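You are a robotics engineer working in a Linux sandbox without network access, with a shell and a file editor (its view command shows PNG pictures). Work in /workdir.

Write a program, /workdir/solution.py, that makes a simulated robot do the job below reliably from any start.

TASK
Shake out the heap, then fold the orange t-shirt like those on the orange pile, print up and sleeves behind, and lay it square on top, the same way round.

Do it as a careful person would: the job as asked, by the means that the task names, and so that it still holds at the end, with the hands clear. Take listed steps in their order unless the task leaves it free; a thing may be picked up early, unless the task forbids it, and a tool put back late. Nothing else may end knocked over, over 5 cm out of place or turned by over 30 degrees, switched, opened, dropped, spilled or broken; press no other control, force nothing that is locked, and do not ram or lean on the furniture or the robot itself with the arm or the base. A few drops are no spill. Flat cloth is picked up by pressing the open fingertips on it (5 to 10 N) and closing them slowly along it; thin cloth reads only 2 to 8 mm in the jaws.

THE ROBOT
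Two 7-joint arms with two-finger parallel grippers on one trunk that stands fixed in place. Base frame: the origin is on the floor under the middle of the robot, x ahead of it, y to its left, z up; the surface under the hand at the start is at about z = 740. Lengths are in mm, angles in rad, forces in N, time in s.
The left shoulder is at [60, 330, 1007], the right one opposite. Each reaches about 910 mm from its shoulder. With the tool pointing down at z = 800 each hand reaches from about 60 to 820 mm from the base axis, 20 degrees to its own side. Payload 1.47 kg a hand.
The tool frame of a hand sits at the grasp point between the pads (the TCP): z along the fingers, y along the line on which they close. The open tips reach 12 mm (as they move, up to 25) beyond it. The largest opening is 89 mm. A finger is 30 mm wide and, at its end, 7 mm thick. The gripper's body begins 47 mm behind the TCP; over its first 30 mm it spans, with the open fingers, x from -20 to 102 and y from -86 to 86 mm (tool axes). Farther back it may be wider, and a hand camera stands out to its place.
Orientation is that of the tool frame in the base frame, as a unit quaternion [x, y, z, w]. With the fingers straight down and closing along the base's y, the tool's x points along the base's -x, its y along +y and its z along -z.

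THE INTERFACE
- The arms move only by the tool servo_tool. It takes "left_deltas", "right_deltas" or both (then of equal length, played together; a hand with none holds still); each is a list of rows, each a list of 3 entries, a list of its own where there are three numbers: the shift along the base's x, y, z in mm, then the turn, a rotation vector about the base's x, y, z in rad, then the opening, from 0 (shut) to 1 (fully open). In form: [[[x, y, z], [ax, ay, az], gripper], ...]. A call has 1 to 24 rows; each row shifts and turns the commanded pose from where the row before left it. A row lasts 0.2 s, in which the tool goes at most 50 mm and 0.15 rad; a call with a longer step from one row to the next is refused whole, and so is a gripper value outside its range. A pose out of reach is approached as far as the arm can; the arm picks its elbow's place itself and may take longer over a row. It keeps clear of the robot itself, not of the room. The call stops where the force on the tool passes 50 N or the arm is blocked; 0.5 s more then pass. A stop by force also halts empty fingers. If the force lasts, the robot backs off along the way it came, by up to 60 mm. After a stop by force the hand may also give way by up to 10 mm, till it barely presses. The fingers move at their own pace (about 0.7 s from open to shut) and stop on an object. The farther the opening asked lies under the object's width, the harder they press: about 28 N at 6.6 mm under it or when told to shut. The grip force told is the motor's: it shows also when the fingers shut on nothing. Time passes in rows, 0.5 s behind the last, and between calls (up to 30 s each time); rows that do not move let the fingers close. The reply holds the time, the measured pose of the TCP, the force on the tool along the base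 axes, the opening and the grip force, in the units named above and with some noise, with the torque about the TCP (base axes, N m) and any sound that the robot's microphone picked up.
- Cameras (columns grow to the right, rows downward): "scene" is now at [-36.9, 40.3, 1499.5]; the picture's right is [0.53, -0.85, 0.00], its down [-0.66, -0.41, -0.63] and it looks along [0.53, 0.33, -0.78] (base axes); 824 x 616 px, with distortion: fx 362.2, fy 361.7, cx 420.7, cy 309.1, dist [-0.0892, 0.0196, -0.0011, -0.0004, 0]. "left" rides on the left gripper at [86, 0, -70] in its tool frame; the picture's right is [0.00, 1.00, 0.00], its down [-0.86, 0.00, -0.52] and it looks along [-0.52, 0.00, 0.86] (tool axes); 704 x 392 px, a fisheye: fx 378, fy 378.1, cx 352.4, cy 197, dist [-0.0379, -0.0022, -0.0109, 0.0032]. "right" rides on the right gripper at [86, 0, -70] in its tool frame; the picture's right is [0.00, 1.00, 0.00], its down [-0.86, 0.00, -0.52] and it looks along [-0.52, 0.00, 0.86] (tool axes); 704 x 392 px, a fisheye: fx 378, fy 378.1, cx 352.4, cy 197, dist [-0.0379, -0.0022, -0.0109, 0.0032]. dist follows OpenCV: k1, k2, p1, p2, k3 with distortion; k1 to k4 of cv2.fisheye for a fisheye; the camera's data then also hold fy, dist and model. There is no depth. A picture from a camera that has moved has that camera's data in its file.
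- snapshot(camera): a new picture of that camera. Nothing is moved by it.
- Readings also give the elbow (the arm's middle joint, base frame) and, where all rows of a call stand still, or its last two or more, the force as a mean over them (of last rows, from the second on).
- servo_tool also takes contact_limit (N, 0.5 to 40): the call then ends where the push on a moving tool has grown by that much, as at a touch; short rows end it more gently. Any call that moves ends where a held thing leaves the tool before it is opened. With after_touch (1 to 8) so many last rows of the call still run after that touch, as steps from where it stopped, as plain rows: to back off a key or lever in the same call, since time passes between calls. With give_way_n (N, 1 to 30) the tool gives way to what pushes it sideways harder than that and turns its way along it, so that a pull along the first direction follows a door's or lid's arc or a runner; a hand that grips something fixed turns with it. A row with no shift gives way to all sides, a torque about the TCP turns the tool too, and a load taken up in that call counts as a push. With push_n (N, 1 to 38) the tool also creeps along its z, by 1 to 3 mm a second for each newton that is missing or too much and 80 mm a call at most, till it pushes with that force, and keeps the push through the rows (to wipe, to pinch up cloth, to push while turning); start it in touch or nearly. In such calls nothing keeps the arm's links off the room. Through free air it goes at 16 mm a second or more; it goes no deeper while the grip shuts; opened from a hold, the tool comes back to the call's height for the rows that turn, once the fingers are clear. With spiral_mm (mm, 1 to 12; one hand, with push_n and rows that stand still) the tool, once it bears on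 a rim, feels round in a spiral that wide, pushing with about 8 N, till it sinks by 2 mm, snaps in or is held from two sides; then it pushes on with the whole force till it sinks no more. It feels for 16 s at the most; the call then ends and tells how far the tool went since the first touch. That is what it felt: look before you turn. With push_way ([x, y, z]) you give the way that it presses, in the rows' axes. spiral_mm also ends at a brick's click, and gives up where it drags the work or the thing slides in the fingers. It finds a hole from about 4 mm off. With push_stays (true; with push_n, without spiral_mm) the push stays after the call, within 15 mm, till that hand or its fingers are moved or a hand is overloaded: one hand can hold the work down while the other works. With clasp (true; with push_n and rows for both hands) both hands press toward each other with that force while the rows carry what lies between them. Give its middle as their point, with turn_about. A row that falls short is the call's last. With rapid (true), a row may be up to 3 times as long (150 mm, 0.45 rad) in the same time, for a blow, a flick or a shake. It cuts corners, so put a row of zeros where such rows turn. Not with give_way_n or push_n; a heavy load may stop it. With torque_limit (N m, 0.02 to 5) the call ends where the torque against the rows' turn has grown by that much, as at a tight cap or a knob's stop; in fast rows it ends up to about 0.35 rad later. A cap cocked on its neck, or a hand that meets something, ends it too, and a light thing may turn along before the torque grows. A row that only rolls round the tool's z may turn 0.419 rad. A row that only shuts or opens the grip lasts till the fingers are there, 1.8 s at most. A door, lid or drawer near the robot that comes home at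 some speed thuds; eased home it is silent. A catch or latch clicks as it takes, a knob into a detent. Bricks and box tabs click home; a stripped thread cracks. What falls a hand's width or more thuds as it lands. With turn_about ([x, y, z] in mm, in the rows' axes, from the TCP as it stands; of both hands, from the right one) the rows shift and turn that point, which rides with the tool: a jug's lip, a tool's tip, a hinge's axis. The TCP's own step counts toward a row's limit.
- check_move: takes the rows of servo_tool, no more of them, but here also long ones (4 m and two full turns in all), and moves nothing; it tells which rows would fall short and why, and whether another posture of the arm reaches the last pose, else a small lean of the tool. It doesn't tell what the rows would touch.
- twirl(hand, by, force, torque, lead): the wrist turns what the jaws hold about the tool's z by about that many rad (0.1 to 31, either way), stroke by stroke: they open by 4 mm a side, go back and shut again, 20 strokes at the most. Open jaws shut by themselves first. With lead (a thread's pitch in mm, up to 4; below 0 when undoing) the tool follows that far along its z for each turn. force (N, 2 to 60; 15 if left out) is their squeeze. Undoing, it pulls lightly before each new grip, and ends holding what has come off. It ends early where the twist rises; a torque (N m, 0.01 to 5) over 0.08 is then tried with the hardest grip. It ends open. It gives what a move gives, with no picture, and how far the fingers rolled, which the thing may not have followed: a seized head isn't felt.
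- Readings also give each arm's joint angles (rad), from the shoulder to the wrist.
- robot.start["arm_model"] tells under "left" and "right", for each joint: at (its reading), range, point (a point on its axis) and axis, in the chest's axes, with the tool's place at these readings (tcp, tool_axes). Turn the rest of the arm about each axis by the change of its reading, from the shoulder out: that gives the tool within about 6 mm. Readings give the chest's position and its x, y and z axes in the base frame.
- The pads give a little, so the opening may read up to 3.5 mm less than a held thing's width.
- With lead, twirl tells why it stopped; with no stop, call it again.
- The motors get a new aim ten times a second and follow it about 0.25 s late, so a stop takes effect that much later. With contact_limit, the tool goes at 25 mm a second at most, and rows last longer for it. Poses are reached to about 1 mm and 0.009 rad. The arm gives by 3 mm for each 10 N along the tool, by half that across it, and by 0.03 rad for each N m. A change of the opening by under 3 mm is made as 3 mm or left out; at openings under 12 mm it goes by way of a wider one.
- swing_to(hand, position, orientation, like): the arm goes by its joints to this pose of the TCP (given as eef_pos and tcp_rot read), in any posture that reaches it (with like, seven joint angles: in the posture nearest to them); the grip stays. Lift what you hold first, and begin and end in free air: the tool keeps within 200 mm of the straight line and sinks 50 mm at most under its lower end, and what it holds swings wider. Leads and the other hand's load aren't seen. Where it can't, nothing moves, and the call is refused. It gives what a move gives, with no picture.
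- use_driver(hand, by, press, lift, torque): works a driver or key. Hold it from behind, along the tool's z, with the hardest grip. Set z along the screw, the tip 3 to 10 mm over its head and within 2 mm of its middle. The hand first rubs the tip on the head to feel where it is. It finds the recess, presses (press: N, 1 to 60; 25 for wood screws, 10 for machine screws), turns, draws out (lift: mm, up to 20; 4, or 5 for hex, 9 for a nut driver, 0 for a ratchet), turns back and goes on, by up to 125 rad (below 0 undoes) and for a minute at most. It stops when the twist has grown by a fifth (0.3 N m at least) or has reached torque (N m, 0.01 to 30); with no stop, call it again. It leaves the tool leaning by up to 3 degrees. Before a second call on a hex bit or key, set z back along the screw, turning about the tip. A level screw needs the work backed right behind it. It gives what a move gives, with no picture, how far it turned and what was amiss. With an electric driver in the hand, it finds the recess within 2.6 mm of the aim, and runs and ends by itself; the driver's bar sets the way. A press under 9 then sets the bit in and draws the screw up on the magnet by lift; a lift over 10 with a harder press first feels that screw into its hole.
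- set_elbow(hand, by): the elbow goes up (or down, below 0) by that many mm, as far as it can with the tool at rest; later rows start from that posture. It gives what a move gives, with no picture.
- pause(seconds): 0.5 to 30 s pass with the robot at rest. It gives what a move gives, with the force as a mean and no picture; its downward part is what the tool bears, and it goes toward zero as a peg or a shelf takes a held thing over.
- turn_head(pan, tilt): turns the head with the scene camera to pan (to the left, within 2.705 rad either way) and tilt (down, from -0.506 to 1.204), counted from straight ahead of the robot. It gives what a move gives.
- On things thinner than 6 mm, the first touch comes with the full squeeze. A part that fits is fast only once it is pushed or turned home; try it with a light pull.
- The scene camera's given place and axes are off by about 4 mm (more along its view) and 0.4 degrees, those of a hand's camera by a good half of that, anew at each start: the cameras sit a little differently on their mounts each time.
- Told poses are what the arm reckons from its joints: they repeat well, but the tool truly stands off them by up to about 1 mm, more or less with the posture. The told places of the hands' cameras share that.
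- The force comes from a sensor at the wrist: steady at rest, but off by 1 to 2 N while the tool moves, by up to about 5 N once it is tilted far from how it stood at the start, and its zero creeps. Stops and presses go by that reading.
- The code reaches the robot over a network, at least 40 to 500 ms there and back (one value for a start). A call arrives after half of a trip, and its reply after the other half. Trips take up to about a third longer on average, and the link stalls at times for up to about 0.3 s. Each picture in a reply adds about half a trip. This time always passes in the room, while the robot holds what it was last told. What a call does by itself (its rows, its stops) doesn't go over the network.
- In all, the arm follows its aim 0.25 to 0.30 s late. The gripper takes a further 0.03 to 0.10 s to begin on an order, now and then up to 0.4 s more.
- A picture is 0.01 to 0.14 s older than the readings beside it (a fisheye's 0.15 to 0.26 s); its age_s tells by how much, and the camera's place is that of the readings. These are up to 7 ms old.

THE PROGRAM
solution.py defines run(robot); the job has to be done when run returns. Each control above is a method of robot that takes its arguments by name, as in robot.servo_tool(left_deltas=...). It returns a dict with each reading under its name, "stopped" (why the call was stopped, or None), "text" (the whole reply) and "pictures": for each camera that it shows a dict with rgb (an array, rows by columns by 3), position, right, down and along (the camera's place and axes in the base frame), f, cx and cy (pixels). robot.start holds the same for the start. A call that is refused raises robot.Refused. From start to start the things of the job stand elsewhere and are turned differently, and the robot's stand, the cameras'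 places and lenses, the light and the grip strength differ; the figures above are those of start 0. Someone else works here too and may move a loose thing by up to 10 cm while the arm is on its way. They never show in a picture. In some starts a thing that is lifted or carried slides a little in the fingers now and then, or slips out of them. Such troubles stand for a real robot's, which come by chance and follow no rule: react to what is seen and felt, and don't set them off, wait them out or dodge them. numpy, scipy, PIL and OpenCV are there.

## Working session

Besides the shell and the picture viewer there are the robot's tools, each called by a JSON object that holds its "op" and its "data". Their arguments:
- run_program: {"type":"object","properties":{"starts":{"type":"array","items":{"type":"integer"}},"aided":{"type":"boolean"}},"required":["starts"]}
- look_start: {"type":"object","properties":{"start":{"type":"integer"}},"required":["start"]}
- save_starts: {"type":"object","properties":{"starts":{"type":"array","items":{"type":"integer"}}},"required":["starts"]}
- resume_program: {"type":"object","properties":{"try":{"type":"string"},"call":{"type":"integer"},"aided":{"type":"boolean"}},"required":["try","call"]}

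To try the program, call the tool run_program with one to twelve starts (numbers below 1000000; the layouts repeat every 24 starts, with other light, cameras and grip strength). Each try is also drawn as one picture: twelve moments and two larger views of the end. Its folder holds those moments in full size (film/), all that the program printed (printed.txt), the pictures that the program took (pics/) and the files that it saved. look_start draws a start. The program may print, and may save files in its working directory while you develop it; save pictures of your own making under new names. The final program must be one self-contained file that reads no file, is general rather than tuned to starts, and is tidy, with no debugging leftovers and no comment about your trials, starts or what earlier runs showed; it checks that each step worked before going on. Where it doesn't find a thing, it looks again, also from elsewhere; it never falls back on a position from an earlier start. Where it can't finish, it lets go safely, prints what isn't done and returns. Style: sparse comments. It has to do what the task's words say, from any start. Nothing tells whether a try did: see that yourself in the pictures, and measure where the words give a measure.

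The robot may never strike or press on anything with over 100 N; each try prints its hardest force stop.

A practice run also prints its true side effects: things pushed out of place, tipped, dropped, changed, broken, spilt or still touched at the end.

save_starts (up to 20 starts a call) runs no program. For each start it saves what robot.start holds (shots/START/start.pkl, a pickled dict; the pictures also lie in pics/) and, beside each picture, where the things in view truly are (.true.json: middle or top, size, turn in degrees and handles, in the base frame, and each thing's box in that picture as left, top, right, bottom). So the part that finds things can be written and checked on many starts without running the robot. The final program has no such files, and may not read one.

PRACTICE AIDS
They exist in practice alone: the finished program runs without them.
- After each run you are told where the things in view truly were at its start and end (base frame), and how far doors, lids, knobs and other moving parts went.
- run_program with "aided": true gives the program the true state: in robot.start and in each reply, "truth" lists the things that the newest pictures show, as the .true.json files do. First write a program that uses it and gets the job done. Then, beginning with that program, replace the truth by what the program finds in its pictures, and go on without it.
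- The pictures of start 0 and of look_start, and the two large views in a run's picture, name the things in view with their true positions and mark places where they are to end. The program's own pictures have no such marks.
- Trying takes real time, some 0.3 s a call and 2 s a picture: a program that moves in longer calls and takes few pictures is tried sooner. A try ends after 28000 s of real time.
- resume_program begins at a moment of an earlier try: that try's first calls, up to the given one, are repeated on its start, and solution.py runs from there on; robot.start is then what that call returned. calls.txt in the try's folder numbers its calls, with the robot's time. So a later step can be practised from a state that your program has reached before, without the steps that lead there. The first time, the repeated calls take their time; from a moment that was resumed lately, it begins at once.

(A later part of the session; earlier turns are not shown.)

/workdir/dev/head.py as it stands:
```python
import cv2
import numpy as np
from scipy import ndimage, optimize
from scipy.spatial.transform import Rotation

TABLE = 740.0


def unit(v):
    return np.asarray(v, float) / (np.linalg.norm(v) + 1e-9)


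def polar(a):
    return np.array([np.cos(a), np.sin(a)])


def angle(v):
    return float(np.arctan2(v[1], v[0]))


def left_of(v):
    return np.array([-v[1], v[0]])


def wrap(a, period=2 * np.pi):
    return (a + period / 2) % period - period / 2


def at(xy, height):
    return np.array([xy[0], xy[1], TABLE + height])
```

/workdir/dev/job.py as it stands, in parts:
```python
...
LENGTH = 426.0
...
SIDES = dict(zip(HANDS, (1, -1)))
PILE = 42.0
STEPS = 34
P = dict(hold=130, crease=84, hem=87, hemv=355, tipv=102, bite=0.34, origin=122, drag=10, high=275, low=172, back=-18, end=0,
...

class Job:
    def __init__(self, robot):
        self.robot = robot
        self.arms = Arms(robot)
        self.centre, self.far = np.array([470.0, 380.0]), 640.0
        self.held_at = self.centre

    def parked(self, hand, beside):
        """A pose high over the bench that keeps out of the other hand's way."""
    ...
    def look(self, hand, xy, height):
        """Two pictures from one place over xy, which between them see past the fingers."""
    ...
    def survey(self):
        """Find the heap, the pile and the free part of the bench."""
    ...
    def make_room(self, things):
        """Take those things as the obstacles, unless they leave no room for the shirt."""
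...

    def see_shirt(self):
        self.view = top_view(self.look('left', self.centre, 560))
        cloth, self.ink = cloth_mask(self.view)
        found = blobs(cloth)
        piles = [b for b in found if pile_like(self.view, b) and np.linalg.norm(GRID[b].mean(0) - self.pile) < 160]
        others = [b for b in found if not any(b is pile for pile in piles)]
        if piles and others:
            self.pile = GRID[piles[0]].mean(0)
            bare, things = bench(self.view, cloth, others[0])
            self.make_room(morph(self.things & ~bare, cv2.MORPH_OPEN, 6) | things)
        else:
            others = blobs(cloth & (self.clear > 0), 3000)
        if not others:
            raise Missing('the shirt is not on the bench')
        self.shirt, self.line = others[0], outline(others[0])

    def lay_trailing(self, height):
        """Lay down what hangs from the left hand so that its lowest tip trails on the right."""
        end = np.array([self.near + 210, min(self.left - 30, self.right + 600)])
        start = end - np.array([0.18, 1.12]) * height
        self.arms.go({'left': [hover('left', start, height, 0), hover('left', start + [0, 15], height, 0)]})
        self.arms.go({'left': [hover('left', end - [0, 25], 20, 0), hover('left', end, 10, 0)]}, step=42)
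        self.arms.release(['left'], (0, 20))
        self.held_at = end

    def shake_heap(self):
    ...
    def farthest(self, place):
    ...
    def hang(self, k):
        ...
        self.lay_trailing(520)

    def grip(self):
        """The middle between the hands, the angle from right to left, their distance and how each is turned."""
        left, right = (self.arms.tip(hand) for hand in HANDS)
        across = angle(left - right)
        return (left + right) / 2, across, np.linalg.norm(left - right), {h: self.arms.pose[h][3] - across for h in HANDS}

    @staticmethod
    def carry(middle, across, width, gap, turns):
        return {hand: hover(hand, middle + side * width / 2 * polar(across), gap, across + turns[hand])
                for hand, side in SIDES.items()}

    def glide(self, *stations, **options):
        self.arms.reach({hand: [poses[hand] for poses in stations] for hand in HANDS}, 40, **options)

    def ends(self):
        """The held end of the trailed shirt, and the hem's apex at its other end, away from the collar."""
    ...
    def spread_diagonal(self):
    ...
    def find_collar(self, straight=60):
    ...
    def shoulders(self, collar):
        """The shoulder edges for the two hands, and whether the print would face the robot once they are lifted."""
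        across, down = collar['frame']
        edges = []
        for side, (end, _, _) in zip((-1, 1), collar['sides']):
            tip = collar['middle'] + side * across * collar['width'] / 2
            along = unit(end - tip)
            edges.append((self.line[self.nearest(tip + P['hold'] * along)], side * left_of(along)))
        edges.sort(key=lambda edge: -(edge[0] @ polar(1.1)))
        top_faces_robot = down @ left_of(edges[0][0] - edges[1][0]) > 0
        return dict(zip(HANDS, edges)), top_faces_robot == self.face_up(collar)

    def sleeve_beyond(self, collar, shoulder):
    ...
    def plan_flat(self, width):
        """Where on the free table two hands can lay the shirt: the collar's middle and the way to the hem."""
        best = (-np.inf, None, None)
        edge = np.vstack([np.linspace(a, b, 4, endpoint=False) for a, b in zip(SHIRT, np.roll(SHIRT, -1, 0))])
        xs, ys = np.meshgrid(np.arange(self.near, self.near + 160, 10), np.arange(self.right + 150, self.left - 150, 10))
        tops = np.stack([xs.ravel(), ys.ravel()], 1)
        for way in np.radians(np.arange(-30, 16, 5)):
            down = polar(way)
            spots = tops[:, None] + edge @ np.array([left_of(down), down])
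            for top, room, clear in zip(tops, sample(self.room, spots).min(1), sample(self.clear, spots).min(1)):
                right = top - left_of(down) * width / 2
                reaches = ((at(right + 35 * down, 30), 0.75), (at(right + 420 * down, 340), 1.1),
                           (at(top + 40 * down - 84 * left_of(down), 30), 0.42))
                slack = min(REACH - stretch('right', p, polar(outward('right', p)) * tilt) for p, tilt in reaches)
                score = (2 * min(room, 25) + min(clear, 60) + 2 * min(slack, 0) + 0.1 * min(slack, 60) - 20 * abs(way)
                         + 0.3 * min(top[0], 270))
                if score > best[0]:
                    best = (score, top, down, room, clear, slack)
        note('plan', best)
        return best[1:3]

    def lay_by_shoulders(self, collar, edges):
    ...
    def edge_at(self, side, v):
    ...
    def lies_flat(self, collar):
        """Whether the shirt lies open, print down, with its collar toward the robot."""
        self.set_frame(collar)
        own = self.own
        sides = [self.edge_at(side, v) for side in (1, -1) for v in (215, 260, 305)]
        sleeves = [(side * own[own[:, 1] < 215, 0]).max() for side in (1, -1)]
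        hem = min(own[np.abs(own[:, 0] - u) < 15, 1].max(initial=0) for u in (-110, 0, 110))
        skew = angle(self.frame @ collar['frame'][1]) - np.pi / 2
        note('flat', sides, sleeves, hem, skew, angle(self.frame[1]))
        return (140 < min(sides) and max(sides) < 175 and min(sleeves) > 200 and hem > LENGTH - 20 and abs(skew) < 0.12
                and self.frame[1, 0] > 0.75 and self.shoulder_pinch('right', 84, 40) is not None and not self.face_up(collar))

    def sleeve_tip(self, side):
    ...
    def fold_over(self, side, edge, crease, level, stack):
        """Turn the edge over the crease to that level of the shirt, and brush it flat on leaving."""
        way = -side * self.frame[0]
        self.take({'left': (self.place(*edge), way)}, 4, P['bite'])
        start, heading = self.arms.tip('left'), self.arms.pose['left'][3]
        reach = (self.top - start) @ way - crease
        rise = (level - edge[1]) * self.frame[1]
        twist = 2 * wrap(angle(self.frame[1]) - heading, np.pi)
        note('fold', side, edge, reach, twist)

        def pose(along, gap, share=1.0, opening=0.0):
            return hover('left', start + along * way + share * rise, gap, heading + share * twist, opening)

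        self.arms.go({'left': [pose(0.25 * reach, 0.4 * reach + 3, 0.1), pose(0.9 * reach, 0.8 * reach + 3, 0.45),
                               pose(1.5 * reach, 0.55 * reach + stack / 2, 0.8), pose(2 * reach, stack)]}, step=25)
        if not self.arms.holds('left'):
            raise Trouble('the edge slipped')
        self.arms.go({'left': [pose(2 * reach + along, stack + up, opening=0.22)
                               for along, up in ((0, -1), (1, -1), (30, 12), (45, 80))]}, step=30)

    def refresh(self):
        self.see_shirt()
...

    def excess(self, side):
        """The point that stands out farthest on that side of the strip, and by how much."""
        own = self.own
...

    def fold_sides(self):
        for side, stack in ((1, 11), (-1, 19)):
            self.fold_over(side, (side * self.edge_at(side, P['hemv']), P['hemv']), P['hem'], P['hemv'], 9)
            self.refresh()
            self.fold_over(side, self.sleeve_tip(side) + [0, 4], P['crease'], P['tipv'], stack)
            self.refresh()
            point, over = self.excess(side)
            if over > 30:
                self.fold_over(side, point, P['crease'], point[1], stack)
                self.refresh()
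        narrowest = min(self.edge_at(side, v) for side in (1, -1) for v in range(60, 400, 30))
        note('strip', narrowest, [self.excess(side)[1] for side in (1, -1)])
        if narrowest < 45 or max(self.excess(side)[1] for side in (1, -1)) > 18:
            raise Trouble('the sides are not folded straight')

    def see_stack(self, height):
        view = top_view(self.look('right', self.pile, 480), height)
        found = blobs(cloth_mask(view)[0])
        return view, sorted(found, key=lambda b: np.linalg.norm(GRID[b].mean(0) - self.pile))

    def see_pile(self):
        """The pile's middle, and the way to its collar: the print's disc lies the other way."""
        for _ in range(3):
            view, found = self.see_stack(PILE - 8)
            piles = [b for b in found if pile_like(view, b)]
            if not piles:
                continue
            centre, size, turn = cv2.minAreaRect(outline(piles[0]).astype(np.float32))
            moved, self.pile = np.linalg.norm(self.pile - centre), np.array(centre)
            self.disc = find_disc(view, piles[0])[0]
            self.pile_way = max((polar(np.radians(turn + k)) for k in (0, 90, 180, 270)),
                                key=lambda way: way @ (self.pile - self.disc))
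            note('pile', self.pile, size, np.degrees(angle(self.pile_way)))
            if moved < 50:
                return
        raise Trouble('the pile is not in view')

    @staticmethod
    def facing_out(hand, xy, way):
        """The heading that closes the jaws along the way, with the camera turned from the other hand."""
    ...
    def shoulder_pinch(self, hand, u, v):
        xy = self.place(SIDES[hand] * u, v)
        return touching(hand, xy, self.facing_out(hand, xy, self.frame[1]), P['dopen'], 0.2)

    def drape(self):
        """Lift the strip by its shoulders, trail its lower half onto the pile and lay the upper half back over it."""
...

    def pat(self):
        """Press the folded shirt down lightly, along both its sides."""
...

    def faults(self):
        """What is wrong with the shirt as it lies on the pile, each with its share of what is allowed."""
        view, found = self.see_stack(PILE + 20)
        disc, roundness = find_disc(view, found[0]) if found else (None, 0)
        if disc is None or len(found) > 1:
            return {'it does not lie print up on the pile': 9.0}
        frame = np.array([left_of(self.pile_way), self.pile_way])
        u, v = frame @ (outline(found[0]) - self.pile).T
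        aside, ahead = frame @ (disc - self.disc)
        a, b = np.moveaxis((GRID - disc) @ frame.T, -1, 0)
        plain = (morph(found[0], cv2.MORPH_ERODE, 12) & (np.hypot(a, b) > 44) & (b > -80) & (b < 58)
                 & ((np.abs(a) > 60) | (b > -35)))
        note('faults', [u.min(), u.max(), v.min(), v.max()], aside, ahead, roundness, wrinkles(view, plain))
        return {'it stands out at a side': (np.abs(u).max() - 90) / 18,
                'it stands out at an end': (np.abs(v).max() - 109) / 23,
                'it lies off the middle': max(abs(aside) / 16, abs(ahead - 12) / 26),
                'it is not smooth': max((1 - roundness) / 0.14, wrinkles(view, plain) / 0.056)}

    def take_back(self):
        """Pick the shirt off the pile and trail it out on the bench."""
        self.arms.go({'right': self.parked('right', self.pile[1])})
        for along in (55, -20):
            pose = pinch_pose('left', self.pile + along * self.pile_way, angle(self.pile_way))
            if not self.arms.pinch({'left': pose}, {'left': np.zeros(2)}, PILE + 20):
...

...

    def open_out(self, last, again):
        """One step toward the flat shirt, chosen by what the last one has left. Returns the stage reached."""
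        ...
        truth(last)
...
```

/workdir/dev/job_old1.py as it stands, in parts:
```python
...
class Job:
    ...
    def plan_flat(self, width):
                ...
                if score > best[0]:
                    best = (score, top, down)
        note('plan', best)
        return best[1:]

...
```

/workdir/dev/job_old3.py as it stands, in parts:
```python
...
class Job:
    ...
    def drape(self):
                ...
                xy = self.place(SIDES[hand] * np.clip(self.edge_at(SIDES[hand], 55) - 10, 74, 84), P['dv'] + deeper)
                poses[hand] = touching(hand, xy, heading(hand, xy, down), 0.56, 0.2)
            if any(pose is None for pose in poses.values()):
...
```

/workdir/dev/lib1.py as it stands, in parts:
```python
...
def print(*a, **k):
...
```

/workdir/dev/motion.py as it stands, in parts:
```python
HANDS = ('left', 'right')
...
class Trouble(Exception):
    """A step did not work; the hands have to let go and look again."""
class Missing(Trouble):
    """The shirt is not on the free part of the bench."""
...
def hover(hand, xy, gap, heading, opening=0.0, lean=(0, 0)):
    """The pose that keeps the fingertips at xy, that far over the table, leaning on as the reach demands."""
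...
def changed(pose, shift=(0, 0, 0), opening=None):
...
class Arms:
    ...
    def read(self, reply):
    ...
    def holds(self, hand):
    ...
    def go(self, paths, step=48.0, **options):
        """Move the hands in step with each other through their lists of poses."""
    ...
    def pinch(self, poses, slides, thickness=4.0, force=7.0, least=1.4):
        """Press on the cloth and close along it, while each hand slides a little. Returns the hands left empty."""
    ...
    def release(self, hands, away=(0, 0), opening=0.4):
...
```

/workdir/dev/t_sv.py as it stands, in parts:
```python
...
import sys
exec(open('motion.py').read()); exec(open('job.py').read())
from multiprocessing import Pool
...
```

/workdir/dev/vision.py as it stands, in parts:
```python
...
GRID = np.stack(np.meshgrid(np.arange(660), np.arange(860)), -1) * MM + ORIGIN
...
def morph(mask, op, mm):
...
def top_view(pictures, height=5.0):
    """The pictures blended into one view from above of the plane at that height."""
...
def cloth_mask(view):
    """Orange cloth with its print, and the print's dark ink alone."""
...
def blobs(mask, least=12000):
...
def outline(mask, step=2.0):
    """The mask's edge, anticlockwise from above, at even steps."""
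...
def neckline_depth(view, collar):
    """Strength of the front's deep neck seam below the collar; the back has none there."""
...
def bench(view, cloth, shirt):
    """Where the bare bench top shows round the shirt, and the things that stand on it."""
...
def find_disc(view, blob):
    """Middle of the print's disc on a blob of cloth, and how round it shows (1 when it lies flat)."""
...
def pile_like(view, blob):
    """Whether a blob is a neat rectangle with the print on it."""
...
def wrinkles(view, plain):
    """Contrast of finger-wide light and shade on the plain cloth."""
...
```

```bash
cd /workdir/dev; cat > rot.py <<'E'
import sys,glob,re,numpy as np
np.set_printoptions(precision=1,suppress=True,linewidth=200)
for run in sys.argv[1:]:
    R=[]
    for d in sorted(glob.glob(f'/workdir/runs/{run}_start*'),key=lambda d:int(d.split('start')[-1])):
        L=open(d+'/log.txt').read().splitlines()
        c=[l for l in L if l.split()[1]=='corners']
        if not c: continue
        q=np.array([float(x) for x in re.findall(r'-?\d+\.?\d*',c[-1].split('corners')[1])]).reshape(4,2)
        g=lambda su,sv:q[np.argmax(su*q[:,0]+sv*q[:,1])]
        fl,fr,nl,nr=g(1,1),g(-1,1),g(1,-1),g(-1,-1)
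        a=(fl+fr-nl-nr)/2; b=(fl+nl-fr-nr)/2
        P=[l for l in L if l.split()[1]=='P'][-1]
        e=re.search(r"'end': (-?\d+)",P).group(1); ir=re.search(r"'in_right': ([\d.]+)",P); il=re.search(r"'in_left': ([\d.]+)",P)
        pl=[l for l in L if l.split()[1]=='pile'][-1].split('pile')[1]
        tl=[l for l in L if l.split()[1]=='tilts']
        row=[np.degrees(np.arctan2(a[0],a[1])),np.degrees(np.arctan2(-b[1],b[0])),*q.mean(0),np.linalg.norm(b),np.linalg.norm(a)]
        dev=np.abs(np.array([fl,fr,nl,nr])-np.array([[94.5,114.5],[-94.5,114.5],[94.5,-114.5],[-94.5,-114.5]])).max()
        R.append(row); print(run,d.split('start')[-1],'end',e,ir and ir.group(1),il and il.group(1),np.array(row),'dev',dev,pl,tl[-1].split('tilts')[1] if tl else '')
    if R: print('mean',np.mean(R,0),'sd',np.std(R,0))
E
python3 rot.py 019 020 021 022
```

```text
019 120 end 4 None None [  0.4  -0.5  -4.8   1.2 184.5 222.5] dev 8.5  [351.97  38.02] [219 180] 7.19 
019 122 end 4 None None [  5.7  -0.2  -6.    3.2 190.  219.6] dev 21.5  [386.2   43.93] [218 177] 1.69 
019 124 end 4 None None [ -1.2  -0.   -9.2  -6.  186.5 216. ] dev 12.5  [324.56   2.97] [217 177] 0 
019 127 end 4 None None [ -1.4  -3.5  -7.2   8.5 210.9 220.1] dev 23.5  [403.41  39.1 ] [182 218] -6.44 
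019 128 end 4 None None [ -2.7  -1.    1.   -4.  178.  212.2] dev 15.5  [389.76 -76.8 ] [180 218] -4.68 
019 129 end 4 None None [  0.7   0.2  -0.2  -6.2 179.5 207.5] dev 18.5  [336.79 -18.65] [220 180] 1.62 
019 131 end 4 None None [ -0.8  -3.    9.5  -2.5 173.2 216. ] dev 23.5  [352.36  45.77] [216 178] 1.77 
019 132 end 4 None None [  3.1   2.7  -2.8   1.  187.7 213.3] dev 16.5  [430.85 -86.92] [178 217] -0.609 
019 133 end 4 None None [  0.   -0.7 -10.   -2.5 174.  220. ] dev 20.5  [394.41 -73.79] [222 178] 6.6 
019 139 end 4 None None [  2.2  -2.3 -15.8  -4.2 185.7 223.7] dev 25.5  [397.21 116.75] [178 217] -5.58 
019 140 end 4 None None [  6.4   5.3   9.   -0.5 171.7 207.3] dev 38.5  [356.68  36.75] [218 178] 11.2 
mean [  1.1  -0.3  -3.3  -1.1 183.8 216.2] sd [ 2.8  2.4  7.4  4.2 10.5  5.4]
021 169 end 0 0.15 0.05 [ -0.7  -0.5  -4.5  15.2 167.  231.5] dev 19.5  [353.52  15.26] [178 219] -4.38  [0.195 0.211]
021 170 end 0 0.15 0.05 [ -0.1  -0.8   6.8  -8.8 177.5 191.5] dev 35.5  [386.53  45.71] [218 182] 0.901  [0.202 0.248]
021 171 end 0 0.15 0.05 [ -2.   -2.   -8.2  -0.5 175.6 213.1] dev 18.5  [513.21 -76.15] [217 179] 0.969  [0.196 0.204]
021 172 end 0 0.15 0.05 [ -4.6   2.7   6.8  -8.5 170.7 191.6] dev 35.5  [323.22   2.25] [217 178] 0  [0.193 0.207]
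021 173 end 0 0.15 0.05 [  4.6   0.5  -3.5  -7.8 175.  214.2] dev 30.5  [505.66 -40.81] [219 178] 3.47  [0.199 0.211]
021 175 end 0 0.15 0.05 [ -4.4  -2.9   3.5  -4.5 177.2 220.7] dev 19.5  [405.73  37.93] [179 218] -5.94  [0.191 0.245]
021 176 end 0 0.15 0.05 [ -8.2  -6.1   2.2  16.8 173.5 206.6] dev 31.5  [392.99 -77.67] [181 219] -5.58  [0.199 0.207]
021 177 end 0 0.15 0.05 [  0.7  -1.    1.5 -23.  167.  167. ] dev 57.5  [335.53 -21.66] [218 180] 0.84  [0.194 0.197]
021 179 end 0 0.15 0.05 [  0.4  -0.2  -1.2  -4.8 183.5 207.5] dev 17.5  [355.73  51.62] [217 180] 0.966  [0.204 0.25]
021 181 end 0 0.15 0.05 [ -7.1  -3.    7.2  -7.8 179.8 214.1] dev 26.5  [393.71 -76.47] [220 180] 6.19  [0.196 0.204]
021 189 end 0 0.15 0.05 [ -5.6   1.1   8.   -2.  160.  206. ] dev 38.5  [484.2  -31.52] [177 219] -2.2  [0.196 0.205]
021 235 end 0 0.15 0.05 [ -0.4  -1.8  -6.2  -1.2 178.6 228.5] dev 15.5  [400.18 113.82] [177 218] -4.75  [0.194 0.569]
mean [ -2.3  -1.2   1.   -3.1 173.8 207.7] sd [ 3.6  2.2  5.4 10.2  6.3 17. ]
022 193 end 9 0.1 0.0 [ -4.1  -2.8   4.5   6.5 184.2 222.6] dev 15.5  [355.5   13.78] [180 219] -3.61  [0.198 0.21]
022 194 end 4 0.1 0.0 [  3.   -0.   -3.5  -3.  183.  211.3] dev 13.5  [387.02  38.79] [219 178] 3.49  [0.191 0.204]
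022 195 end 12 0.1 0.0 [ -4.9  -3.4   1.5  13.5 170.3 220.8] dev 20.5  [513.51 -80.41] [219 178] 2.61  [0.196 0.214]
022 197 end 4 0.1 0.0 [ -6.1  -4.3   2.8   7.2 178.  212.7] dev 22.5  [505.32 -43.11] [219 181] 1.94  [0.187 0.205]
022 199 end 12 0.1 0.0 [ -0.4   1.    0.2  14.5 178.5 232. ] dev 18.5  [401.4   39.71] [180 219] -4.93  [0.188 0.288]
022 200 end 9 0.1 0.0 [ -1.3  -1.3  -2.8  -4.5 174.5 205. ] dev 18.5  [389.96 -80.1 ] [178 218] -4.31  [0.198 0.208]
022 201 end 4 0.1 0.0 [ -5.8  -5.9   3.8   0.8 170.4 213.6] dev 26.5  [335.82 -18.39] [220 178] 2.38  [0.193 0.205]
022 203 end 12 0.1 0.0 [  2.6  -1.9  -1.2  -1.  185.6 212.2] dev 11.5  [355.35  46.86] [216 180] 1.77  [0.196 0.248]
022 205 end 9 0.1 0.0 [ -3.6  -0.7   6.8   0.5 175.5 217.4] dev 26.5  [391.76 -72.91] [217 177] 5.91  [0.194 0.201]
022 213 end 12 0.1 0.0 [  1.3  -1.3  -4.    8.  174.  221.1] dev 19.5  [486.89 -33.93] [179 218] -3.43  [0.194 0.211]
mean [ -1.9  -2.1   0.8   4.2 177.4 216.9] sd [3.3 2.  3.5 6.3 5.2 7.2]
```

```bash
cd /workdir/dev; cat t_fin.py; cat vp.py | head -30; cat vv.py | head -8; cat fake.py
```

```text
import sys
from vv import *
for d in sorted(glob.glob('/workdir/runs/01[34]_start*')):
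    L=[l.replace('[',' ').replace(']',' ').split() for l in open(d+'/log.txt')]
    pile=[w for w in L if w[1]=='pile']
    if not pile or not [w for w in L if w[1]=='drape']: continue
    pile=pile[-1]; c=np.array([float(pile[2]),float(pile[3])]); a=np.radians(float(pile[6])); fr=np.array([left_of(polar(a)),polar(a)])
    out=d.split('/')[-1]
    for f in sorted(glob.glob(d+'/view*.png'))[-2:]:
        v=np.array(Image.open(f)).astype(np.float32); cloth,ink=cloth_mask(v)
        b=min(blobs(cloth), key=lambda b: np.linalg.norm(GRID[b].mean(0) - c))
        m,r=find_disc(v,b)
        red=redness(v); out+=f' ({np.percentile(red[morph(b,cv2.MORPH_ERODE,9)],8)/np.median(red[b]):.2f})'
        if m is None: out+=' | none'; continue
        own_=(outline(b)-c)@fr.T
        g=(GRID-m)@fr.T
        plain=morph(b,cv2.MORPH_ERODE,12)&(np.linalg.norm(g,axis=2)>44)&~((np.abs(g[...,0])<60)&((g[...,1]<-35)&(g[...,1]>-80)))&(g[...,1]<58)&(g[...,1]>-80)
        out+=f" | ring {(fr@(m-c)).round().astype(int)} r {r:.2f} wr {wrinkles(v,plain):.3f} box {own_.min(0).round().astype(int)} {own_.max(0).round().astype(int)}"
    print(out, [w for w in L if w[1]=='truth'][-1][-1])
import sys
from vv import *
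def finals(run,starts=None):
    out=[]
    for d in sorted(glob.glob(f'/workdir/runs/{run}_start*'),key=lambda d:int(d.split('start')[-1])):
        st=d.split('start')[-1]
        if starts and st not in starts: continue
        for l in open(d+'/log.txt'):
            w=l.replace('[',' ').replace(']',' ').split()
            if len(w)<2: continue
            if w[1]=='pile': c=np.array([float(w[2]),float(w[3])]); a=np.radians(float(w[6]))
            if w[1]=='view': n=int(w[2])
            if w[1]=='faults': out.append((st,n,f'{d}/view{n:02d}.png',c,a))
    return out
def final(run,starts,cols=4,s=0.7):
    ims=[];lab=[]
    for st,n,f,c,a in finals(run,starts):
        im=own(f,c,a,U=(-125,125),V=(-140,145),s=s,marks=(),gain=1.0)
        cv2.rectangle(im,(int((125-94.5)/s),int((145-114.5)/s)),(int((125+94.5)/s),int((145+114.5)/s)),(0,255,255),1)
        ims.append(im); lab.append(f'{st}:{n}')
    sheet(ims,cols,'/tmp/v.png',lab)
if __name__=='__main__': final(sys.argv[1],None if sys.argv[2]=='all' else sys.argv[2].split(','),int(sys.argv[3]),float(sys.argv[4]))
from viz import load, pics, sheet, Image, glob, os, re, json, pickle
exec(open('/workdir/dev/head.py').read()); exec(open('/workdir/dev/vision.py').read())
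np.set_printoptions(suppress=True, precision=2, linewidth=200)
def px(p): return np.round((np.asarray(p)-ORIGIN)/MM).astype(np.int32)
def draw(view, lines=(), pts=(), centre=None, size=(560,700), gain=1.0):
    im=np.clip(view*gain,0,255).astype(np.uint8).copy()
    for l,c in lines: cv2.polylines(im,[px(l)],True,c,1)
    for p,c in pts: cv2.circle(im,tuple(int(a) for a in px(p)),4,c,1)
# kinematic dry run: replays the pictures of an earlier try, to catch coding errors
import sys,os,glob,json,pickle,numpy as np
from PIL import Image
from scipy.spatial.transform import Rotation as R
src=f'/workdir/runs/{sys.argv[1]}'; st=sys.argv[2] if len(sys.argv)>2 else src.split('start')[-1]
os.makedirs(f'/tmp/fake_start{st}',exist_ok=True); os.chdir(f'/tmp/fake_start{st}')
for f in glob.glob('*'): os.remove(f)
def load(p):
    c={k:(np.array(v) if isinstance(v,list) else v) for k,v in json.load(open(p[:-3]+'json')).items()}
    c['rgb']=np.array(Image.open(p).convert('RGB')); return c
class Robot:
    class Refused(Exception): pass
    def __init__(s):
        s.start=pickle.load(open('/workdir/shots/0/start.pkl','rb')); s.s=dict(s.start); s.s['stopped']=None; s.s['text']=''
        s.pics=sorted(glob.glob(src+'/pics/*_left.png')+glob.glob(src+'/pics/*_right.png'))[2:]; s.n=0
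    def servo_tool(s,**k):
        for h in('left','right'):
            rows=k.get(h+'_deltas',[]); assert len(rows)<=24
            for d,r,g in rows:
                f=3 if k.get('rapid') else 1
                assert np.linalg.norm(d)<=50*f and np.linalg.norm(r)<=0.15*f,(d,r)
                s.s[h+'_eef_pos']=(np.array(s.s[h+'_eef_pos'])+d).tolist()
                s.s[h+'_tcp_rot']=(R.from_rotvec(r)*R.from_quat(s.s[h+'_tcp_rot'])).as_quat().tolist()
                s.s[h+'_gripper_width']=max(88.9*g,3.0)
                q=list(s.s[h+'_joint angles']); q[6]+=r[2]*(1 if h=='left' else -1); s.s[h+'_joint angles']=q
            s.s['time']+=0.2*len(rows)
        return dict(s.s)
    def snapshot(s,camera):
        if camera=='scene': return dict(s.s)
        s.n+=1
        return dict(s.s,pictures={camera:load(s.pics[min(s.n-1,len(s.pics)-2+(s.n-1)%2)])},truth=[dict(name='orange t-shirt',own_corners=[[0]*3]*4,neck=[0]*3,lies_open=0,top_z=0,corners=[[0]*3]*4)])
    def turn_head(s,**k): return dict(s.s)
    def swing_to(s,**k): return dict(s.s)
    def set_elbow(s,**k): return dict(s.s)
    def pause(s,**k): return dict(s.s)
g={}; exec(compile(open('/workdir/solution.py').read(),'/workdir/solution.py','exec'),g); g['run'](Robot())
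if os.path.exists('log.txt'): print(open('log.txt').read())
```

```bash
cd /workdir/dev; cat > t_neck.py <<'E'
import sys
from vv import *
from multiprocessing import Pool
def items(run):
    out=[]
    for d in sorted(glob.glob(f'/workdir/runs/{run}_start*'),key=lambda d:int(d.split('start')[-1])):
        st=d.split('start')[-1]; cur=None
        for l in open(d+'/log.txt'):
            w=l.replace('[',' ').replace(']',' ').split()
            if len(w)<2: continue
            if w[1]=='pile': c=np.array([float(w[2]),float(w[3])]); a=np.radians(float(w[6]))
            if w[1]=='view': n=int(w[2])
            if w[1]=='faults': cur=[run,st,n,f'{d}/view{n:02d}.png',c,a]
            if w[1]=='truth' and w[2] in('end','pressed') and cur: out.append(cur+[[float(x) for x in w[3:]]]); cur=None
    return out
def one(it):
    run,st,n,f,c,a,t=it
    v=np.array(Image.open(f)).astype(np.float32)
    b=min(blobs(cloth_mask(v)[0]), key=lambda b: np.linalg.norm(GRID[b].mean(0) - c))
    m,r=find_disc(v,b)
    if m is None: return f'{run}:{st}:{n} none'
    way=polar(a); fr=np.array([left_of(-way),-way])
    s=max(neckline_depth(v,dict(middle=m+120*way+k*left_of(way),frame=fr)) for k in (-8,0,8))
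    neck=np.array(t[12:15]); 
    fr2=np.array([left_of(way),way]); A,B=np.moveaxis((GRID-m)@fr2.T,-1,0)
    plain = (morph(b, cv2.MORPH_ERODE, 12) & (np.hypot(A, B) > 44) & (B > -80) & (B < 58) & ((np.abs(A) > 60) | (B > -35)))
    v2=v.copy(); v2[...,0]=v[...,0]+v[...,1]
    return f'{run}:{st}:{n} seam {s:.3f} neck {(fr2@(neck[:2]-m)).round()} z {neck[2]:.0f} top {t[16]:.0f} round {r:.2f} wr {wrinkles(v,plain):.3f} {wrinkles(v2,plain):.3f} clip {(v[...,0][plain]>250).mean():.2f}'
if __name__=='__main__':
    I=[i for r in sys.argv[1:] for i in items(r)]
    with Pool(8) as p: print('\n'.join(p.map(one,I)))
E
python3 t_neck.py 018 019 020 021 022
```

```text
018:97:12 seam 0.061 neck [-3. 95.] z 813 top 826 round 0.92 wr 0.058 0.061 clip 0.00
018:97:13 seam 0.060 neck [-2. 99.] z 812 top 824 round 0.91 wr 0.036 0.038 clip 0.00
018:98:12 seam 0.071 neck [-19. 110.] z 785 top 842 round 0.64 wr 0.078 0.080 clip 0.00
018:98:13 seam 0.062 neck [-21. 111.] z 783 top 833 round 0.73 wr 0.068 0.068 clip 0.00
018:100:12 seam 0.022 neck [-27. 120.] z 796 top 828 round 0.88 wr 0.054 0.051 clip 0.00
018:100:13 seam 0.034 neck [-25. 121.] z 796 top 819 round 0.90 wr 0.058 0.058 clip 0.00
018:102:12 seam 0.037 neck [-19.  46.] z 823 top 843 round 0.96 wr 0.087 0.090 clip 0.00
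018:102:13 seam 0.059 neck [-14.  54.] z 819 top 836 round 0.93 wr 0.074 0.077 clip 0.00
018:103:12 seam 0.068 neck [ -9. 106.] z 792 top 828 round 0.89 wr 0.056 0.056 clip 0.00
018:103:13 seam 0.068 neck [ -9. 105.] z 791 top 827 round 0.85 wr 0.042 0.042 clip 0.00
018:107:12 seam 0.071 neck [ -3. 118.] z 811 top 828 round 0.95 wr 0.033 0.035 clip 0.00
018:107:13 seam 0.082 neck [ -3. 117.] z 810 top 820 round 0.96 wr 0.025 0.027 clip 0.00
018:110:12 seam 0.083 neck [ -9. 124.] z 795 top 821 round 0.87 wr 0.039 0.041 clip 0.00
018:110:13 seam 0.084 neck [ -4. 124.] z 793 top 813 round 0.93 wr 0.022 0.023 clip 0.00
018:115:12 seam 0.097 neck [ -1. 123.] z 787 top 824 round 0.83 wr 0.083 0.087 clip 0.00
018:115:13 seam 0.084 neck [ -0. 123.] z 787 top 815 round 0.87 wr 0.059 0.062 clip 0.00
019:120:13 seam 0.091 neck [-20. 117.] z 781 top 817 round 0.90 wr 0.038 0.039 clip 0.00
019:120:14 seam 0.095 neck [-19. 117.] z 780 top 811 round 0.93 wr 0.032 0.034 clip 0.00
019:122:11 seam 0.075 neck [ -6. 120.] z 780 top 825 round 0.91 wr 0.076 0.083 clip 0.00
019:122:12 seam 0.066 neck [ -6. 117.] z 780 top 815 round 0.95 wr 0.073 0.079 clip 0.00
019:124:11 seam 0.061 neck [-10. 115.] z 783 top 817 round 0.97 wr 0.053 0.056 clip 0.00
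019:124:12 seam 0.063 neck [ -9. 114.] z 783 top 813 round 0.96 wr 0.043 0.044 clip 0.00
019:127:11 seam 0.064 neck [-22. 111.] z 772 top 809 round 0.94 wr 0.027 0.029 clip 0.00
019:127:12 seam 0.065 neck [-21. 111.] z 772 top 807 round 0.94 wr 0.028 0.030 clip 0.00
019:128:11 seam 0.078 neck [-21. 112.] z 783 top 816 round 0.93 wr 0.035 0.037 clip 0.00
019:128:12 seam 0.081 neck [-20. 112.] z 783 top 812 round 0.95 wr 0.028 0.029 clip 0.00
019:129:11 seam 0.078 neck [-11. 116.] z 784 top 815 round 0.95 wr 0.037 0.039 clip 0.00
019:129:12 seam 0.075 neck [-10. 115.] z 784 top 814 round 0.99 wr 0.036 0.038 clip 0.00
019:131:11 seam 0.077 neck [-13. 114.] z 783 top 819 round 0.94 wr 0.042 0.043 clip 0.00
019:131:12 seam 0.074 neck [-13. 113.] z 783 top 814 round 0.95 wr 0.033 0.035 clip 0.00
019:132:13 seam 0.073 neck [ -5. 116.] z 783 top 825 round 0.94 wr 0.037 0.037 clip 0.00
019:132:14 seam 0.083 neck [ -5. 115.] z 783 top 815 round 0.95 wr 0.029 0.030 clip 0.00
019:133:11 seam 0.095 neck [ -4. 113.] z 783 top 813 round 0.97 wr 0.025 0.027 clip 0.00
019:133:12 seam 0.091 neck [ -2. 112.] z 783 top 812 round 0.97 wr 0.028 0.029 clip 0.00
019:139:11 seam 0.048 neck [-24.  78.] z 803 top 815 round 0.94 wr 0.036 0.038 clip 0.00
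019:139:12 seam 0.074 neck [-25. 109.] z 783 top 812 round 0.94 wr 0.034 0.035 clip 0.00
019:140:13 seam 0.067 neck [-22. 110.] z 791 top 825 round 0.88 wr 0.073 0.075 clip 0.00
019:140:14 seam 0.080 neck [-20. 109.] z 783 top 820 round 0.90 wr 0.052 0.053 clip 0.00
020:146:11 seam 0.045 neck [-28. 112.] z 783 top 814 round 0.96 wr 0.031 0.033 clip 0.00
020:150:11 seam 0.064 neck [-24. 116.] z 783 top 821 round 0.89 wr 0.046 0.047 clip 0.00
020:151:11 seam 0.080 neck [-23. 113.] z 783 top 822 round 0.96 wr 0.047 0.050 clip 0.00
020:155:11 seam 0.091 neck [-12. 115.] z 783 top 816 round 0.93 wr 0.031 0.033 clip 0.00
020:159:13 seam 0.023 neck [-30. 106.] z 770 top 821 round 0.96 wr 0.031 0.032 clip 0.00
020:160:13 seam 0.083 neck [ -3. 122.] z 783 top 822 round 0.87 wr 0.063 0.065 clip 0.00
020:163:11 seam 0.053 neck [-17.  77.] z 807 top 821 round 0.97 wr 0.034 0.035 clip 0.00
020:166:13 seam 0.063 neck [-2. 77.] z 821 top 824 round 0.98 wr 0.037 0.037 clip 0.00
020:187:11 seam 0.079 neck [-15. 114.] z 782 top 814 round 0.95 wr 0.026 0.027 clip 0.00
020:211:11 seam 0.047 neck [-21.  60.] z 814 top 843 round 0.98 wr 0.058 0.059 clip 0.00
021:169:11 seam 0.033 neck [-11.  57.] z 815 top 837 round 0.91 wr 0.061 0.064 clip 0.00
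021:169:12 seam 0.083 neck [ -6. 104.] z 764 top 810 round 0.94 wr 0.026 0.027 clip 0.00
021:170:11 seam 0.081 neck [ -9. 120.] z 783 top 830 round 0.88 wr 0.049 0.051 clip 0.00
021:170:12 seam 0.082 neck [ -8. 118.] z 783 top 818 round 0.88 wr 0.033 0.034 clip 0.00
021:171:11 seam 0.073 neck [-21. 109.] z 783 top 823 round 0.96 wr 0.037 0.039 clip 0.00
021:171:12 seam 0.082 neck [-20. 108.] z 783 top 815 round 0.99 wr 0.022 0.023 clip 0.00
021:172:11 seam 0.027 neck [-15.  56.] z 815 top 845 round 0.93 wr 0.087 0.089 clip 0.00
021:172:12 seam 0.030 neck [-14.  61.] z 816 top 840 round 0.92 wr 0.064 0.066 clip 0.00
021:173:11 seam 0.090 neck [ -8. 116.] z 783 top 826 round 0.95 wr 0.055 0.058 clip 0.00
021:173:12 seam 0.091 neck [ -8. 115.] z 783 top 815 round 0.97 wr 0.044 0.046 clip 0.00
021:175:11 seam 0.074 neck [-22. 111.] z 783 top 816 round 0.86 wr 0.042 0.045 clip 0.00
021:175:12 seam 0.064 neck [-21. 109.] z 783 top 812 round 0.91 wr 0.029 0.030 clip 0.00
021:176:11 seam 0.020 neck [-33.  98.] z 764 top 840 round 0.88 wr 0.071 0.073 clip 0.00
021:176:12 seam 0.019 neck [-31.  96.] z 763 top 833 round 0.87 wr 0.064 0.064 clip 0.00
021:177:11 seam 0.041 neck [ 5. 19.] z 814 top 833 round 0.69 wr 0.099 0.103 clip 0.00
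021:177:12 seam 0.013 neck [ 3. 21.] z 813 top 832 round 0.69 wr 0.094 0.096 clip 0.00
021:179:11 seam 0.085 neck [-13. 118.] z 783 top 813 round 0.98 wr 0.032 0.034 clip 0.00
021:179:12 seam 0.082 neck [-14. 117.] z 783 top 811 round 0.99 wr 0.025 0.026 clip 0.00
021:181:11 seam 0.074 neck [-16. 109.] z 783 top 814 round 0.95 wr 0.034 0.036 clip 0.00
021:181:12 seam 0.074 neck [-16. 110.] z 783 top 810 round 0.96 wr 0.027 0.028 clip 0.00
021:189:11 seam 0.079 neck [-28. 109.] z 783 top 831 round 0.99 wr 0.051 0.052 clip 0.00
021:189:12 seam 0.079 neck [-25. 110.] z 783 top 823 round 0.98 wr 0.033 0.034 clip 0.00
021:235:11 seam 0.066 neck [-16.  73.] z 816 top 822 round 0.97 wr 0.046 0.048 clip 0.00
021:235:12 seam 0.084 neck [-14. 107.] z 770 top 810 round 0.97 wr 0.031 0.033 clip 0.00
022:193:11 seam 0.080 neck [-10. 114.] z 775 top 813 round 0.99 wr 0.024 0.025 clip 0.00
022:193:12 seam 0.079 neck [ -9. 113.] z 773 top 809 round 0.98 wr 0.023 0.024 clip 0.00
022:194:11 seam 0.088 neck [ -8. 115.] z 783 top 819 round 0.92 wr 0.034 0.035 clip 0.00
022:194:12 seam 0.082 neck [ -9. 114.] z 783 top 814 round 0.93 wr 0.031 0.032 clip 0.00
022:195:11 seam 0.048 neck [-26. 107.] z 771 top 816 round 0.93 wr 0.027 0.029 clip 0.00
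022:195:12 seam 0.063 neck [-23. 106.] z 770 top 810 round 0.95 wr 0.024 0.026 clip 0.00
022:197:11 seam 0.060 neck [-23. 113.] z 778 top 820 round 0.96 wr 0.029 0.031 clip 0.00
022:197:12 seam 0.062 neck [-22. 110.] z 777 top 813 round 0.97 wr 0.023 0.024 clip 0.00
022:199:11 seam 0.073 neck [-10. 110.] z 766 top 815 round 0.96 wr 0.029 0.030 clip 0.00
022:199:12 seam 0.076 neck [ -9. 109.] z 764 top 808 round 0.96 wr 0.027 0.029 clip 0.00
022:200:11 seam 0.083 neck [ -7. 113.] z 785 top 823 round 0.91 wr 0.049 0.050 clip 0.00
022:200:12 seam 0.078 neck [ -5. 112.] z 783 top 816 round 0.89 wr 0.032 0.034 clip 0.00
022:201:11 seam 0.073 neck [-20. 111.] z 783 top 826 round 0.92 wr 0.043 0.045 clip 0.00
022:201:12 seam 0.081 neck [-18. 111.] z 783 top 812 round 0.92 wr 0.025 0.027 clip 0.00
022:203:11 seam 0.071 neck [ -2. 117.] z 782 top 813 round 0.93 wr 0.032 0.034 clip 0.00
022:203:12 seam 0.068 neck [ -0. 117.] z 782 top 809 round 0.94 wr 0.026 0.027 clip 0.00
022:205:11 seam 0.078 neck [ -9. 117.] z 781 top 817 round 0.95 wr 0.024 0.026 clip 0.00
022:205:12 seam 0.075 neck [ -8. 116.] z 780 top 811 round 0.97 wr 0.024 0.024 clip 0.00
022:213:11 seam 0.077 neck [-11. 112.] z 773 top 820 round 0.93 wr 0.032 0.033 clip 0.00
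022:213:12 seam 0.080 neck [-10. 111.] z 772 top 814 round 0.91 wr 0.026 0.027 clip 0.00
```

```bash
mkdir -p /workdir/final && cd /workdir/final && cp ../dev/head.py ../dev/motion.py ../dev/vision.py ../dev/job.py . && python3 - <<'E'
import re
def sub(s, a, b):
    assert s.count(a) == 1, (s.count(a), a)
    return s.replace(a, b)
def strip_notes(s):
    return re.sub(r'^ *(note|photo|truth)\(.*\n', '', s, flags=re.M)

h = open('head.py').read()
h = '"""Shake out the orange t-shirt, lay it flat, fold its sides in and drape it folded onto its pile."""\n' + h
open('head.py', 'w').write(h)

m = strip_notes(open('motion.py').read())
open('motion.py', 'w').write(m)

j = strip_notes(open('job.py').read())
j = j[:j.index('STEPS = 34')] + '''REDO_UNTIL, STOP_AT = 1500.0, 2600.0


''' + j[j.index('class Job:'):]
j = sub(j, "P['hold']", "130")
j = sub(j, "4, P['bite'])", "4, 0.34)")

a, b = j.index('    def see_shirt(self):'), j.index('    def lay_trailing')
j = j[:a] + '''    def see_shirt(self):
        for shift in ((0, 0), (60, -180)):
            self.view = top_view(self.look('left', self.centre + shift, 560))
            cloth, self.ink = cloth_mask(self.view)
            found = blobs(cloth)
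            piles = [b for b in found if pile_like(self.view, b) and np.linalg.norm(GRID[b].mean(0) - self.pile) < 160]
            others = [b for b in found if not any(b is pile for pile in piles)]
            if piles and others:
                self.pile = GRID[piles[0]].mean(0)
                bare, things = bench(self.view, cloth, others[0])
                self.make_room(morph(self.things & ~bare, cv2.MORPH_OPEN, 6) | things)
            else:
                others = blobs(cloth & (self.clear > 0), 3000)
            if others:
                self.shirt, self.line = others[0], outline(others[0])
                return
        raise Missing('the shirt is not on the bench')

''' + j[b:]

a, b = j.index('    def refresh(self):'), j.index('    def excess')
j = j[:a] + j[b:]
a, b = j.index('    def fold_sides(self):'), j.index('    @staticmethod\n    def facing_out')
j = j[:a] + '''    def fold_sides(self):
        """Fold each side over the back, first at the hem and then with its sleeve, which leaves a strip."""
        for side, stack in ((1, 11), (-1, 19)):
            self.fold_over(side, (side * self.edge_at(side, 355), 355), CREASE + 5, 355, 9)
            self.see_shirt()
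            self.fold_over(side, self.sleeve_tip(side) + [0, 4], CREASE, 102, stack)
            self.see_shirt()
            point, over = self.excess(side)
            if over > 30:
                self.fold_over(side, point, CREASE, point[1], stack)
                self.see_shirt()
        narrowest = min(self.edge_at(side, v) for side in (1, -1) for v in range(60, 400, 30))
        if narrowest < 45 or max(self.excess(side)[1] for side in (1, -1)) > 18:
            raise Trouble('the sides are not folded straight')

    def see_stack(self, spot, height):
        view = top_view(self.look('right', spot, 480), height)
        found = blobs(cloth_mask(view)[0])
        return view, sorted(found, key=lambda b: np.linalg.norm(GRID[b].mean(0) - self.pile))

    def see_pile(self):
        """The pile's middle, and the way to its collar: the print's disc lies the other way."""
        spot = self.pile
        for shift in ((70, -60), (-50, 60), (0, 0), (0, 0)):
            view, found = self.see_stack(spot, PILE - 8)
            piles = [b for b in found if pile_like(view, b)]
            if not piles:
                spot = self.pile + shift
                continue
            centre, _, turn = cv2.minAreaRect(outline(piles[0]).astype(np.float32))
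            self.pile, self.disc = np.array(centre), find_disc(view, piles[0])[0]
            self.pile_way = max((polar(np.radians(turn + k)) for k in (0, 90, 180, 270)),
                                key=lambda way: way @ (self.pile - self.disc))
            if np.linalg.norm(self.pile - spot) < 50:
                return
            spot = self.pile
        raise Trouble('the pile is not in view')

''' + j[b:]
j = sub(j, "PILE = 42.0\n", "CREASE = 84.0\nPILE = 42.0\n")
j = sub(j, "P['dopen'], 0.2)", "0.56, 0.2)")

a, b = j.index('    def drape(self):'), j.index('    def pat(self):')
j = j[:a] + '''    def take_shoulders(self):
        """Pinch the strip's shoulders. A thin pinch may lack the lower layers, so it is made once more."""
        empty = list(HANDS)
        for v, least in ((47, 5.0), (51, 2.3), (57, 2.3)):
            poses = {hand: self.shoulder_pinch(hand, np.clip(self.edge_at(SIDES[hand], 55) - 10, 74, CREASE), v)
                     for hand in empty}
            if any(pose is None for pose in poses.values()):
                raise Trouble('the shoulders are out of reach')
            empty = self.arms.pinch(poses, {hand: 5 * self.frame[1] for hand in empty}, 7, 8, least)
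            if not empty:
                return
            self.arms.release(empty, opening=0.56)
        raise Trouble('the pinch is empty')

    def drape(self):
        """Lift the strip, trail its lower half onto the pile and lay the upper half back over it."""
        middle, _, width, _ = self.grip()
        aside, held = self.frame @ (middle - self.top)
        hanging, down = LENGTH - held, self.frame[1]
        tilts = {hand: np.linalg.norm(self.arms.pose[hand][4:6]) for hand in HANDS}
        way = polar(angle(self.pile_way) + 0.025)
        fold = self.pile - 123 * way + aside * left_of(way)

        def station(xy, way, gap, inward):
            poses = {}
            for hand, side in SIDES.items():
                spot = xy + side * (width + 14) / 2 * left_of(way)
                tilt = tilts[hand] + (0.1 * inward if hand == 'right' else 0)
                poses[hand] = hover(hand, spot, gap, self.facing_out(hand, spot, way), lean=-tilt * side * left_of(way))
            return poses

        def over(along, gap, inward=1.0):
            return station(fold + along * way, way, PILE + gap, inward)

        lift = ((10, 0, 50), (20, 30, 220), (40, 120, hanging + 20), (60, 170, hanging + 70))
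        self.glide(*[station(middle + ahead * down - right * left_of(down), down, gap, min(1, gap / 220))
                     for ahead, right, gap in lift], step=35)
        self.glide(over(175, hanging + 38), over(175, hanging + 20), step=30)
        self.glide(over(140, hanging - 15), over(10, 275), step=25)
        self.glide(over(-18, 172), step=25)
        end = 227 - held
        self.glide(over(75, 125, 0.5), over(end - 30, 45, 0), over(end, 15, 0), step=25)
        if not all(self.arms.holds(hand) for hand in HANDS):
            raise Trouble('a shoulder slipped')
        # Leaving toward the collar brushes it open.
        leave = ((2, 0, 0.25), (4, 3, 0.25), (66, 2, 0.25), (86, 90, 0.4))
        self.arms.go({hand: [changed(self.arms.pose[hand], (*(along * way), up), opening) for along, up, opening in leave]
                      for hand in HANDS}, step=30)

''' + j[b:]

a, b = j.index('    def faults(self):'), j.index('    def take_back')
j = j[:a] + '''    def faults(self):
        """What may be wrong with the shirt as it lies on the pile, each with its share of what is allowed."""
        for shift in ((0, 0), (40, -30)):
            view, found = self.see_stack(self.pile + shift, PILE + 20)
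            disc, roundness = find_disc(view, found[0]) if len(found) == 1 else (None, 0)
            if disc is not None:
                break
        else:
            return {'does not lie print up on the pile': np.inf}
        frame = np.array([left_of(self.pile_way), self.pile_way])
        u, v = frame @ (outline(found[0]) - self.pile).T
        aside, ahead = frame @ (disc - self.disc)
        a, b = np.moveaxis((GRID - disc) @ frame.T, -1, 0)
        plain = (morph(found[0], cv2.MORPH_ERODE, 12) & (np.hypot(a, b) > 44) & (b > -80) & (b < 58)
                 & ((np.abs(a) > 60) | (b > -35)))
        seam = max(neckline_depth(view, dict(middle=disc + np.array([off, 120]) @ frame, frame=-frame)) for off in (-8, 0, 8))
        return {'stands out at a side': (np.abs(u).max() - 90) / 18,
                'stands out at an end': (np.abs(v).max() - 109) / 22,
                'lies off the middle': max(abs(aside) / 16, abs(ahead - 23) / 20),
                'does not show its collar in the middle': 0.042 / max(seam, 1e-3),
                'is not smooth': max((1 - roundness) / 0.13, wrinkles(view, plain) / 0.056)}

''' + j[b:]

a = j.index('    def open_out(')
j = j[:a] + '''    def recover(self):
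        for way in (self.let_go, lambda: self.arms.release(HANDS)):
            try:
                return way()
            except (Trouble, self.robot.Refused) as trouble:
                print('While letting go:', trouble)

    def work_cloth(self, last, again):
        """The step that suits the cloth as the last one has left it. Returns the stage reached."""
        self.see_shirt()
        collar = self.find_collar()
        if collar and last in ('shoulders', 'lost') and again < 2 and self.lies_flat(collar):
            self.fold_sides()
            self.see_pile()
            self.take_shoulders()
            self.drape()
            self.pat()
            return 'piled'
        if collar and last in ('diagonal', 'shoulders', 'lost') and again < 1:
            edges, print_faces_robot = self.shoulders(collar)
            if print_faces_robot:
                self.lay_by_shoulders(collar, edges)
                return 'shoulders'
            self.hang(self.sleeve_beyond(collar, edges['right'][0]))
            return 'hung'
        if last == 'hung':
            self.spread_diagonal()
            return 'diagonal'
        self.hang(self.farthest(self.line[self.farthest(self.held_at)] if last == 'diagonal' else self.held_at))
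        return 'shaken' if last == 'fetched' else 'hung'

    def judge(self):
        """Keep the fold, or have it done again; the later it is, the more is let pass."""
        faults = self.faults()
        worst = max(faults, key=faults.get)
        self.undone = 'the shirt ' + worst if faults[worst] > 1 else None
        if faults[worst] <= 1 + 0.08 * self.refolds or self.elapsed > REDO_UNTIL:
            return 'finished'
        print('Folding again, as', self.undone)
        self.refolds += 1
        self.undone = NOT_PILED
        return 'astray'

    def advance(self, stage, again):
        if stage == 'unseen':
            self.survey()
            return 'heap'
        if stage == 'heap':
            if again:
                self.see_shirt()
            self.shake_heap()
            return 'shaken'
        if stage == 'piled':
            return self.judge()
        if stage == 'astray':
            self.take_back()
            return 'fetched'
        return self.work_cloth(stage, again)

    @property
    def elapsed(self):
        return self.arms.reply['time'] - self.robot.start['time']

    def work(self):
        stage, again, troubles = 'unseen', 0, 0
        while stage != 'finished' and troubles < 8 and self.elapsed < STOP_AT:
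            try:
                reached, troubles = self.advance(stage, again), 0
            except (Trouble, self.robot.Refused, ValueError, IndexError) as trouble:
                print('Looking again, as', trouble)
                troubles += 1
                self.recover()
                if stage == 'unseen' or (stage in ('heap', 'piled') and again < 2):
                    reached = stage
                else:
                    reached = 'astray' if isinstance(trouble, Missing) else 'lost'
            again = again + 1 if reached == stage else 0
            stage = reached


def run(robot):
    job = Job(robot)
    job.work()
    print('Not done: ' + job.undone if job.undone else 'Done: the shirt lies folded on its pile')
'''
j = sub(j, "        self.held_at = self.centre\n", "        self.held_at = self.centre\n        self.refolds, self.undone = 0, NOT_PILED\n")
j = sub(j, "REDO_UNTIL, STOP_AT = 1500.0, 2600.0\n", "REDO_UNTIL, STOP_AT = 1500.0, 2600.0\nNOT_PILED = 'the shirt is not folded onto its pile'\n")
j = sub(j, "best = (score, top, down, room, clear, slack)", "best = (score, top, down)")
j = sub(j, "return best[1:3]", "return best[1:]")
j = sub(j, "self.shoulder_pinch('right', 84, 40)", "self.shoulder_pinch('right', CREASE, 40)")
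j = sub(j, "40 * down - 84 * left_of(down)", "40 * down - CREASE * left_of(down)")
open('job.py', 'w').write(j)
E
cat > mk.sh <<'E'
#!/bin/bash
cd /workdir/final; python3 - <<'P'
parts=[open(f).read().strip('\n') for f in ('head.py','motion.py','vision.py','job.py')]
open('/workdir/solution.py','w').write('\n\n\n'.join(parts)+'\n')
P
python3 -m py_compile /workdir/solution.py; grep -nE "P\[|note\(|truth|photo|STATE" /workdir/solution.py; wc -l /workdir/solution.py
E
chmod +x mk.sh; ./mk.sh; awk 'length>125 {print FILENAME": "FNR": "length}' /workdir/solution.py; python3 -m pyflakes /workdir/solution.py 2>&1 | head; cd ../dev; python3 fake.py 022_start194 194
```

```text
997 /workdir/solution.py
/workdir/solution.py: 713: 130
/workdir/solution.py: 845: 129
/workdir/solution.py: 867: 126
/workdir/solution.py: 909: 128
python3.13: No module named pyflakes
Done: the shirt lies folded on its pile
```

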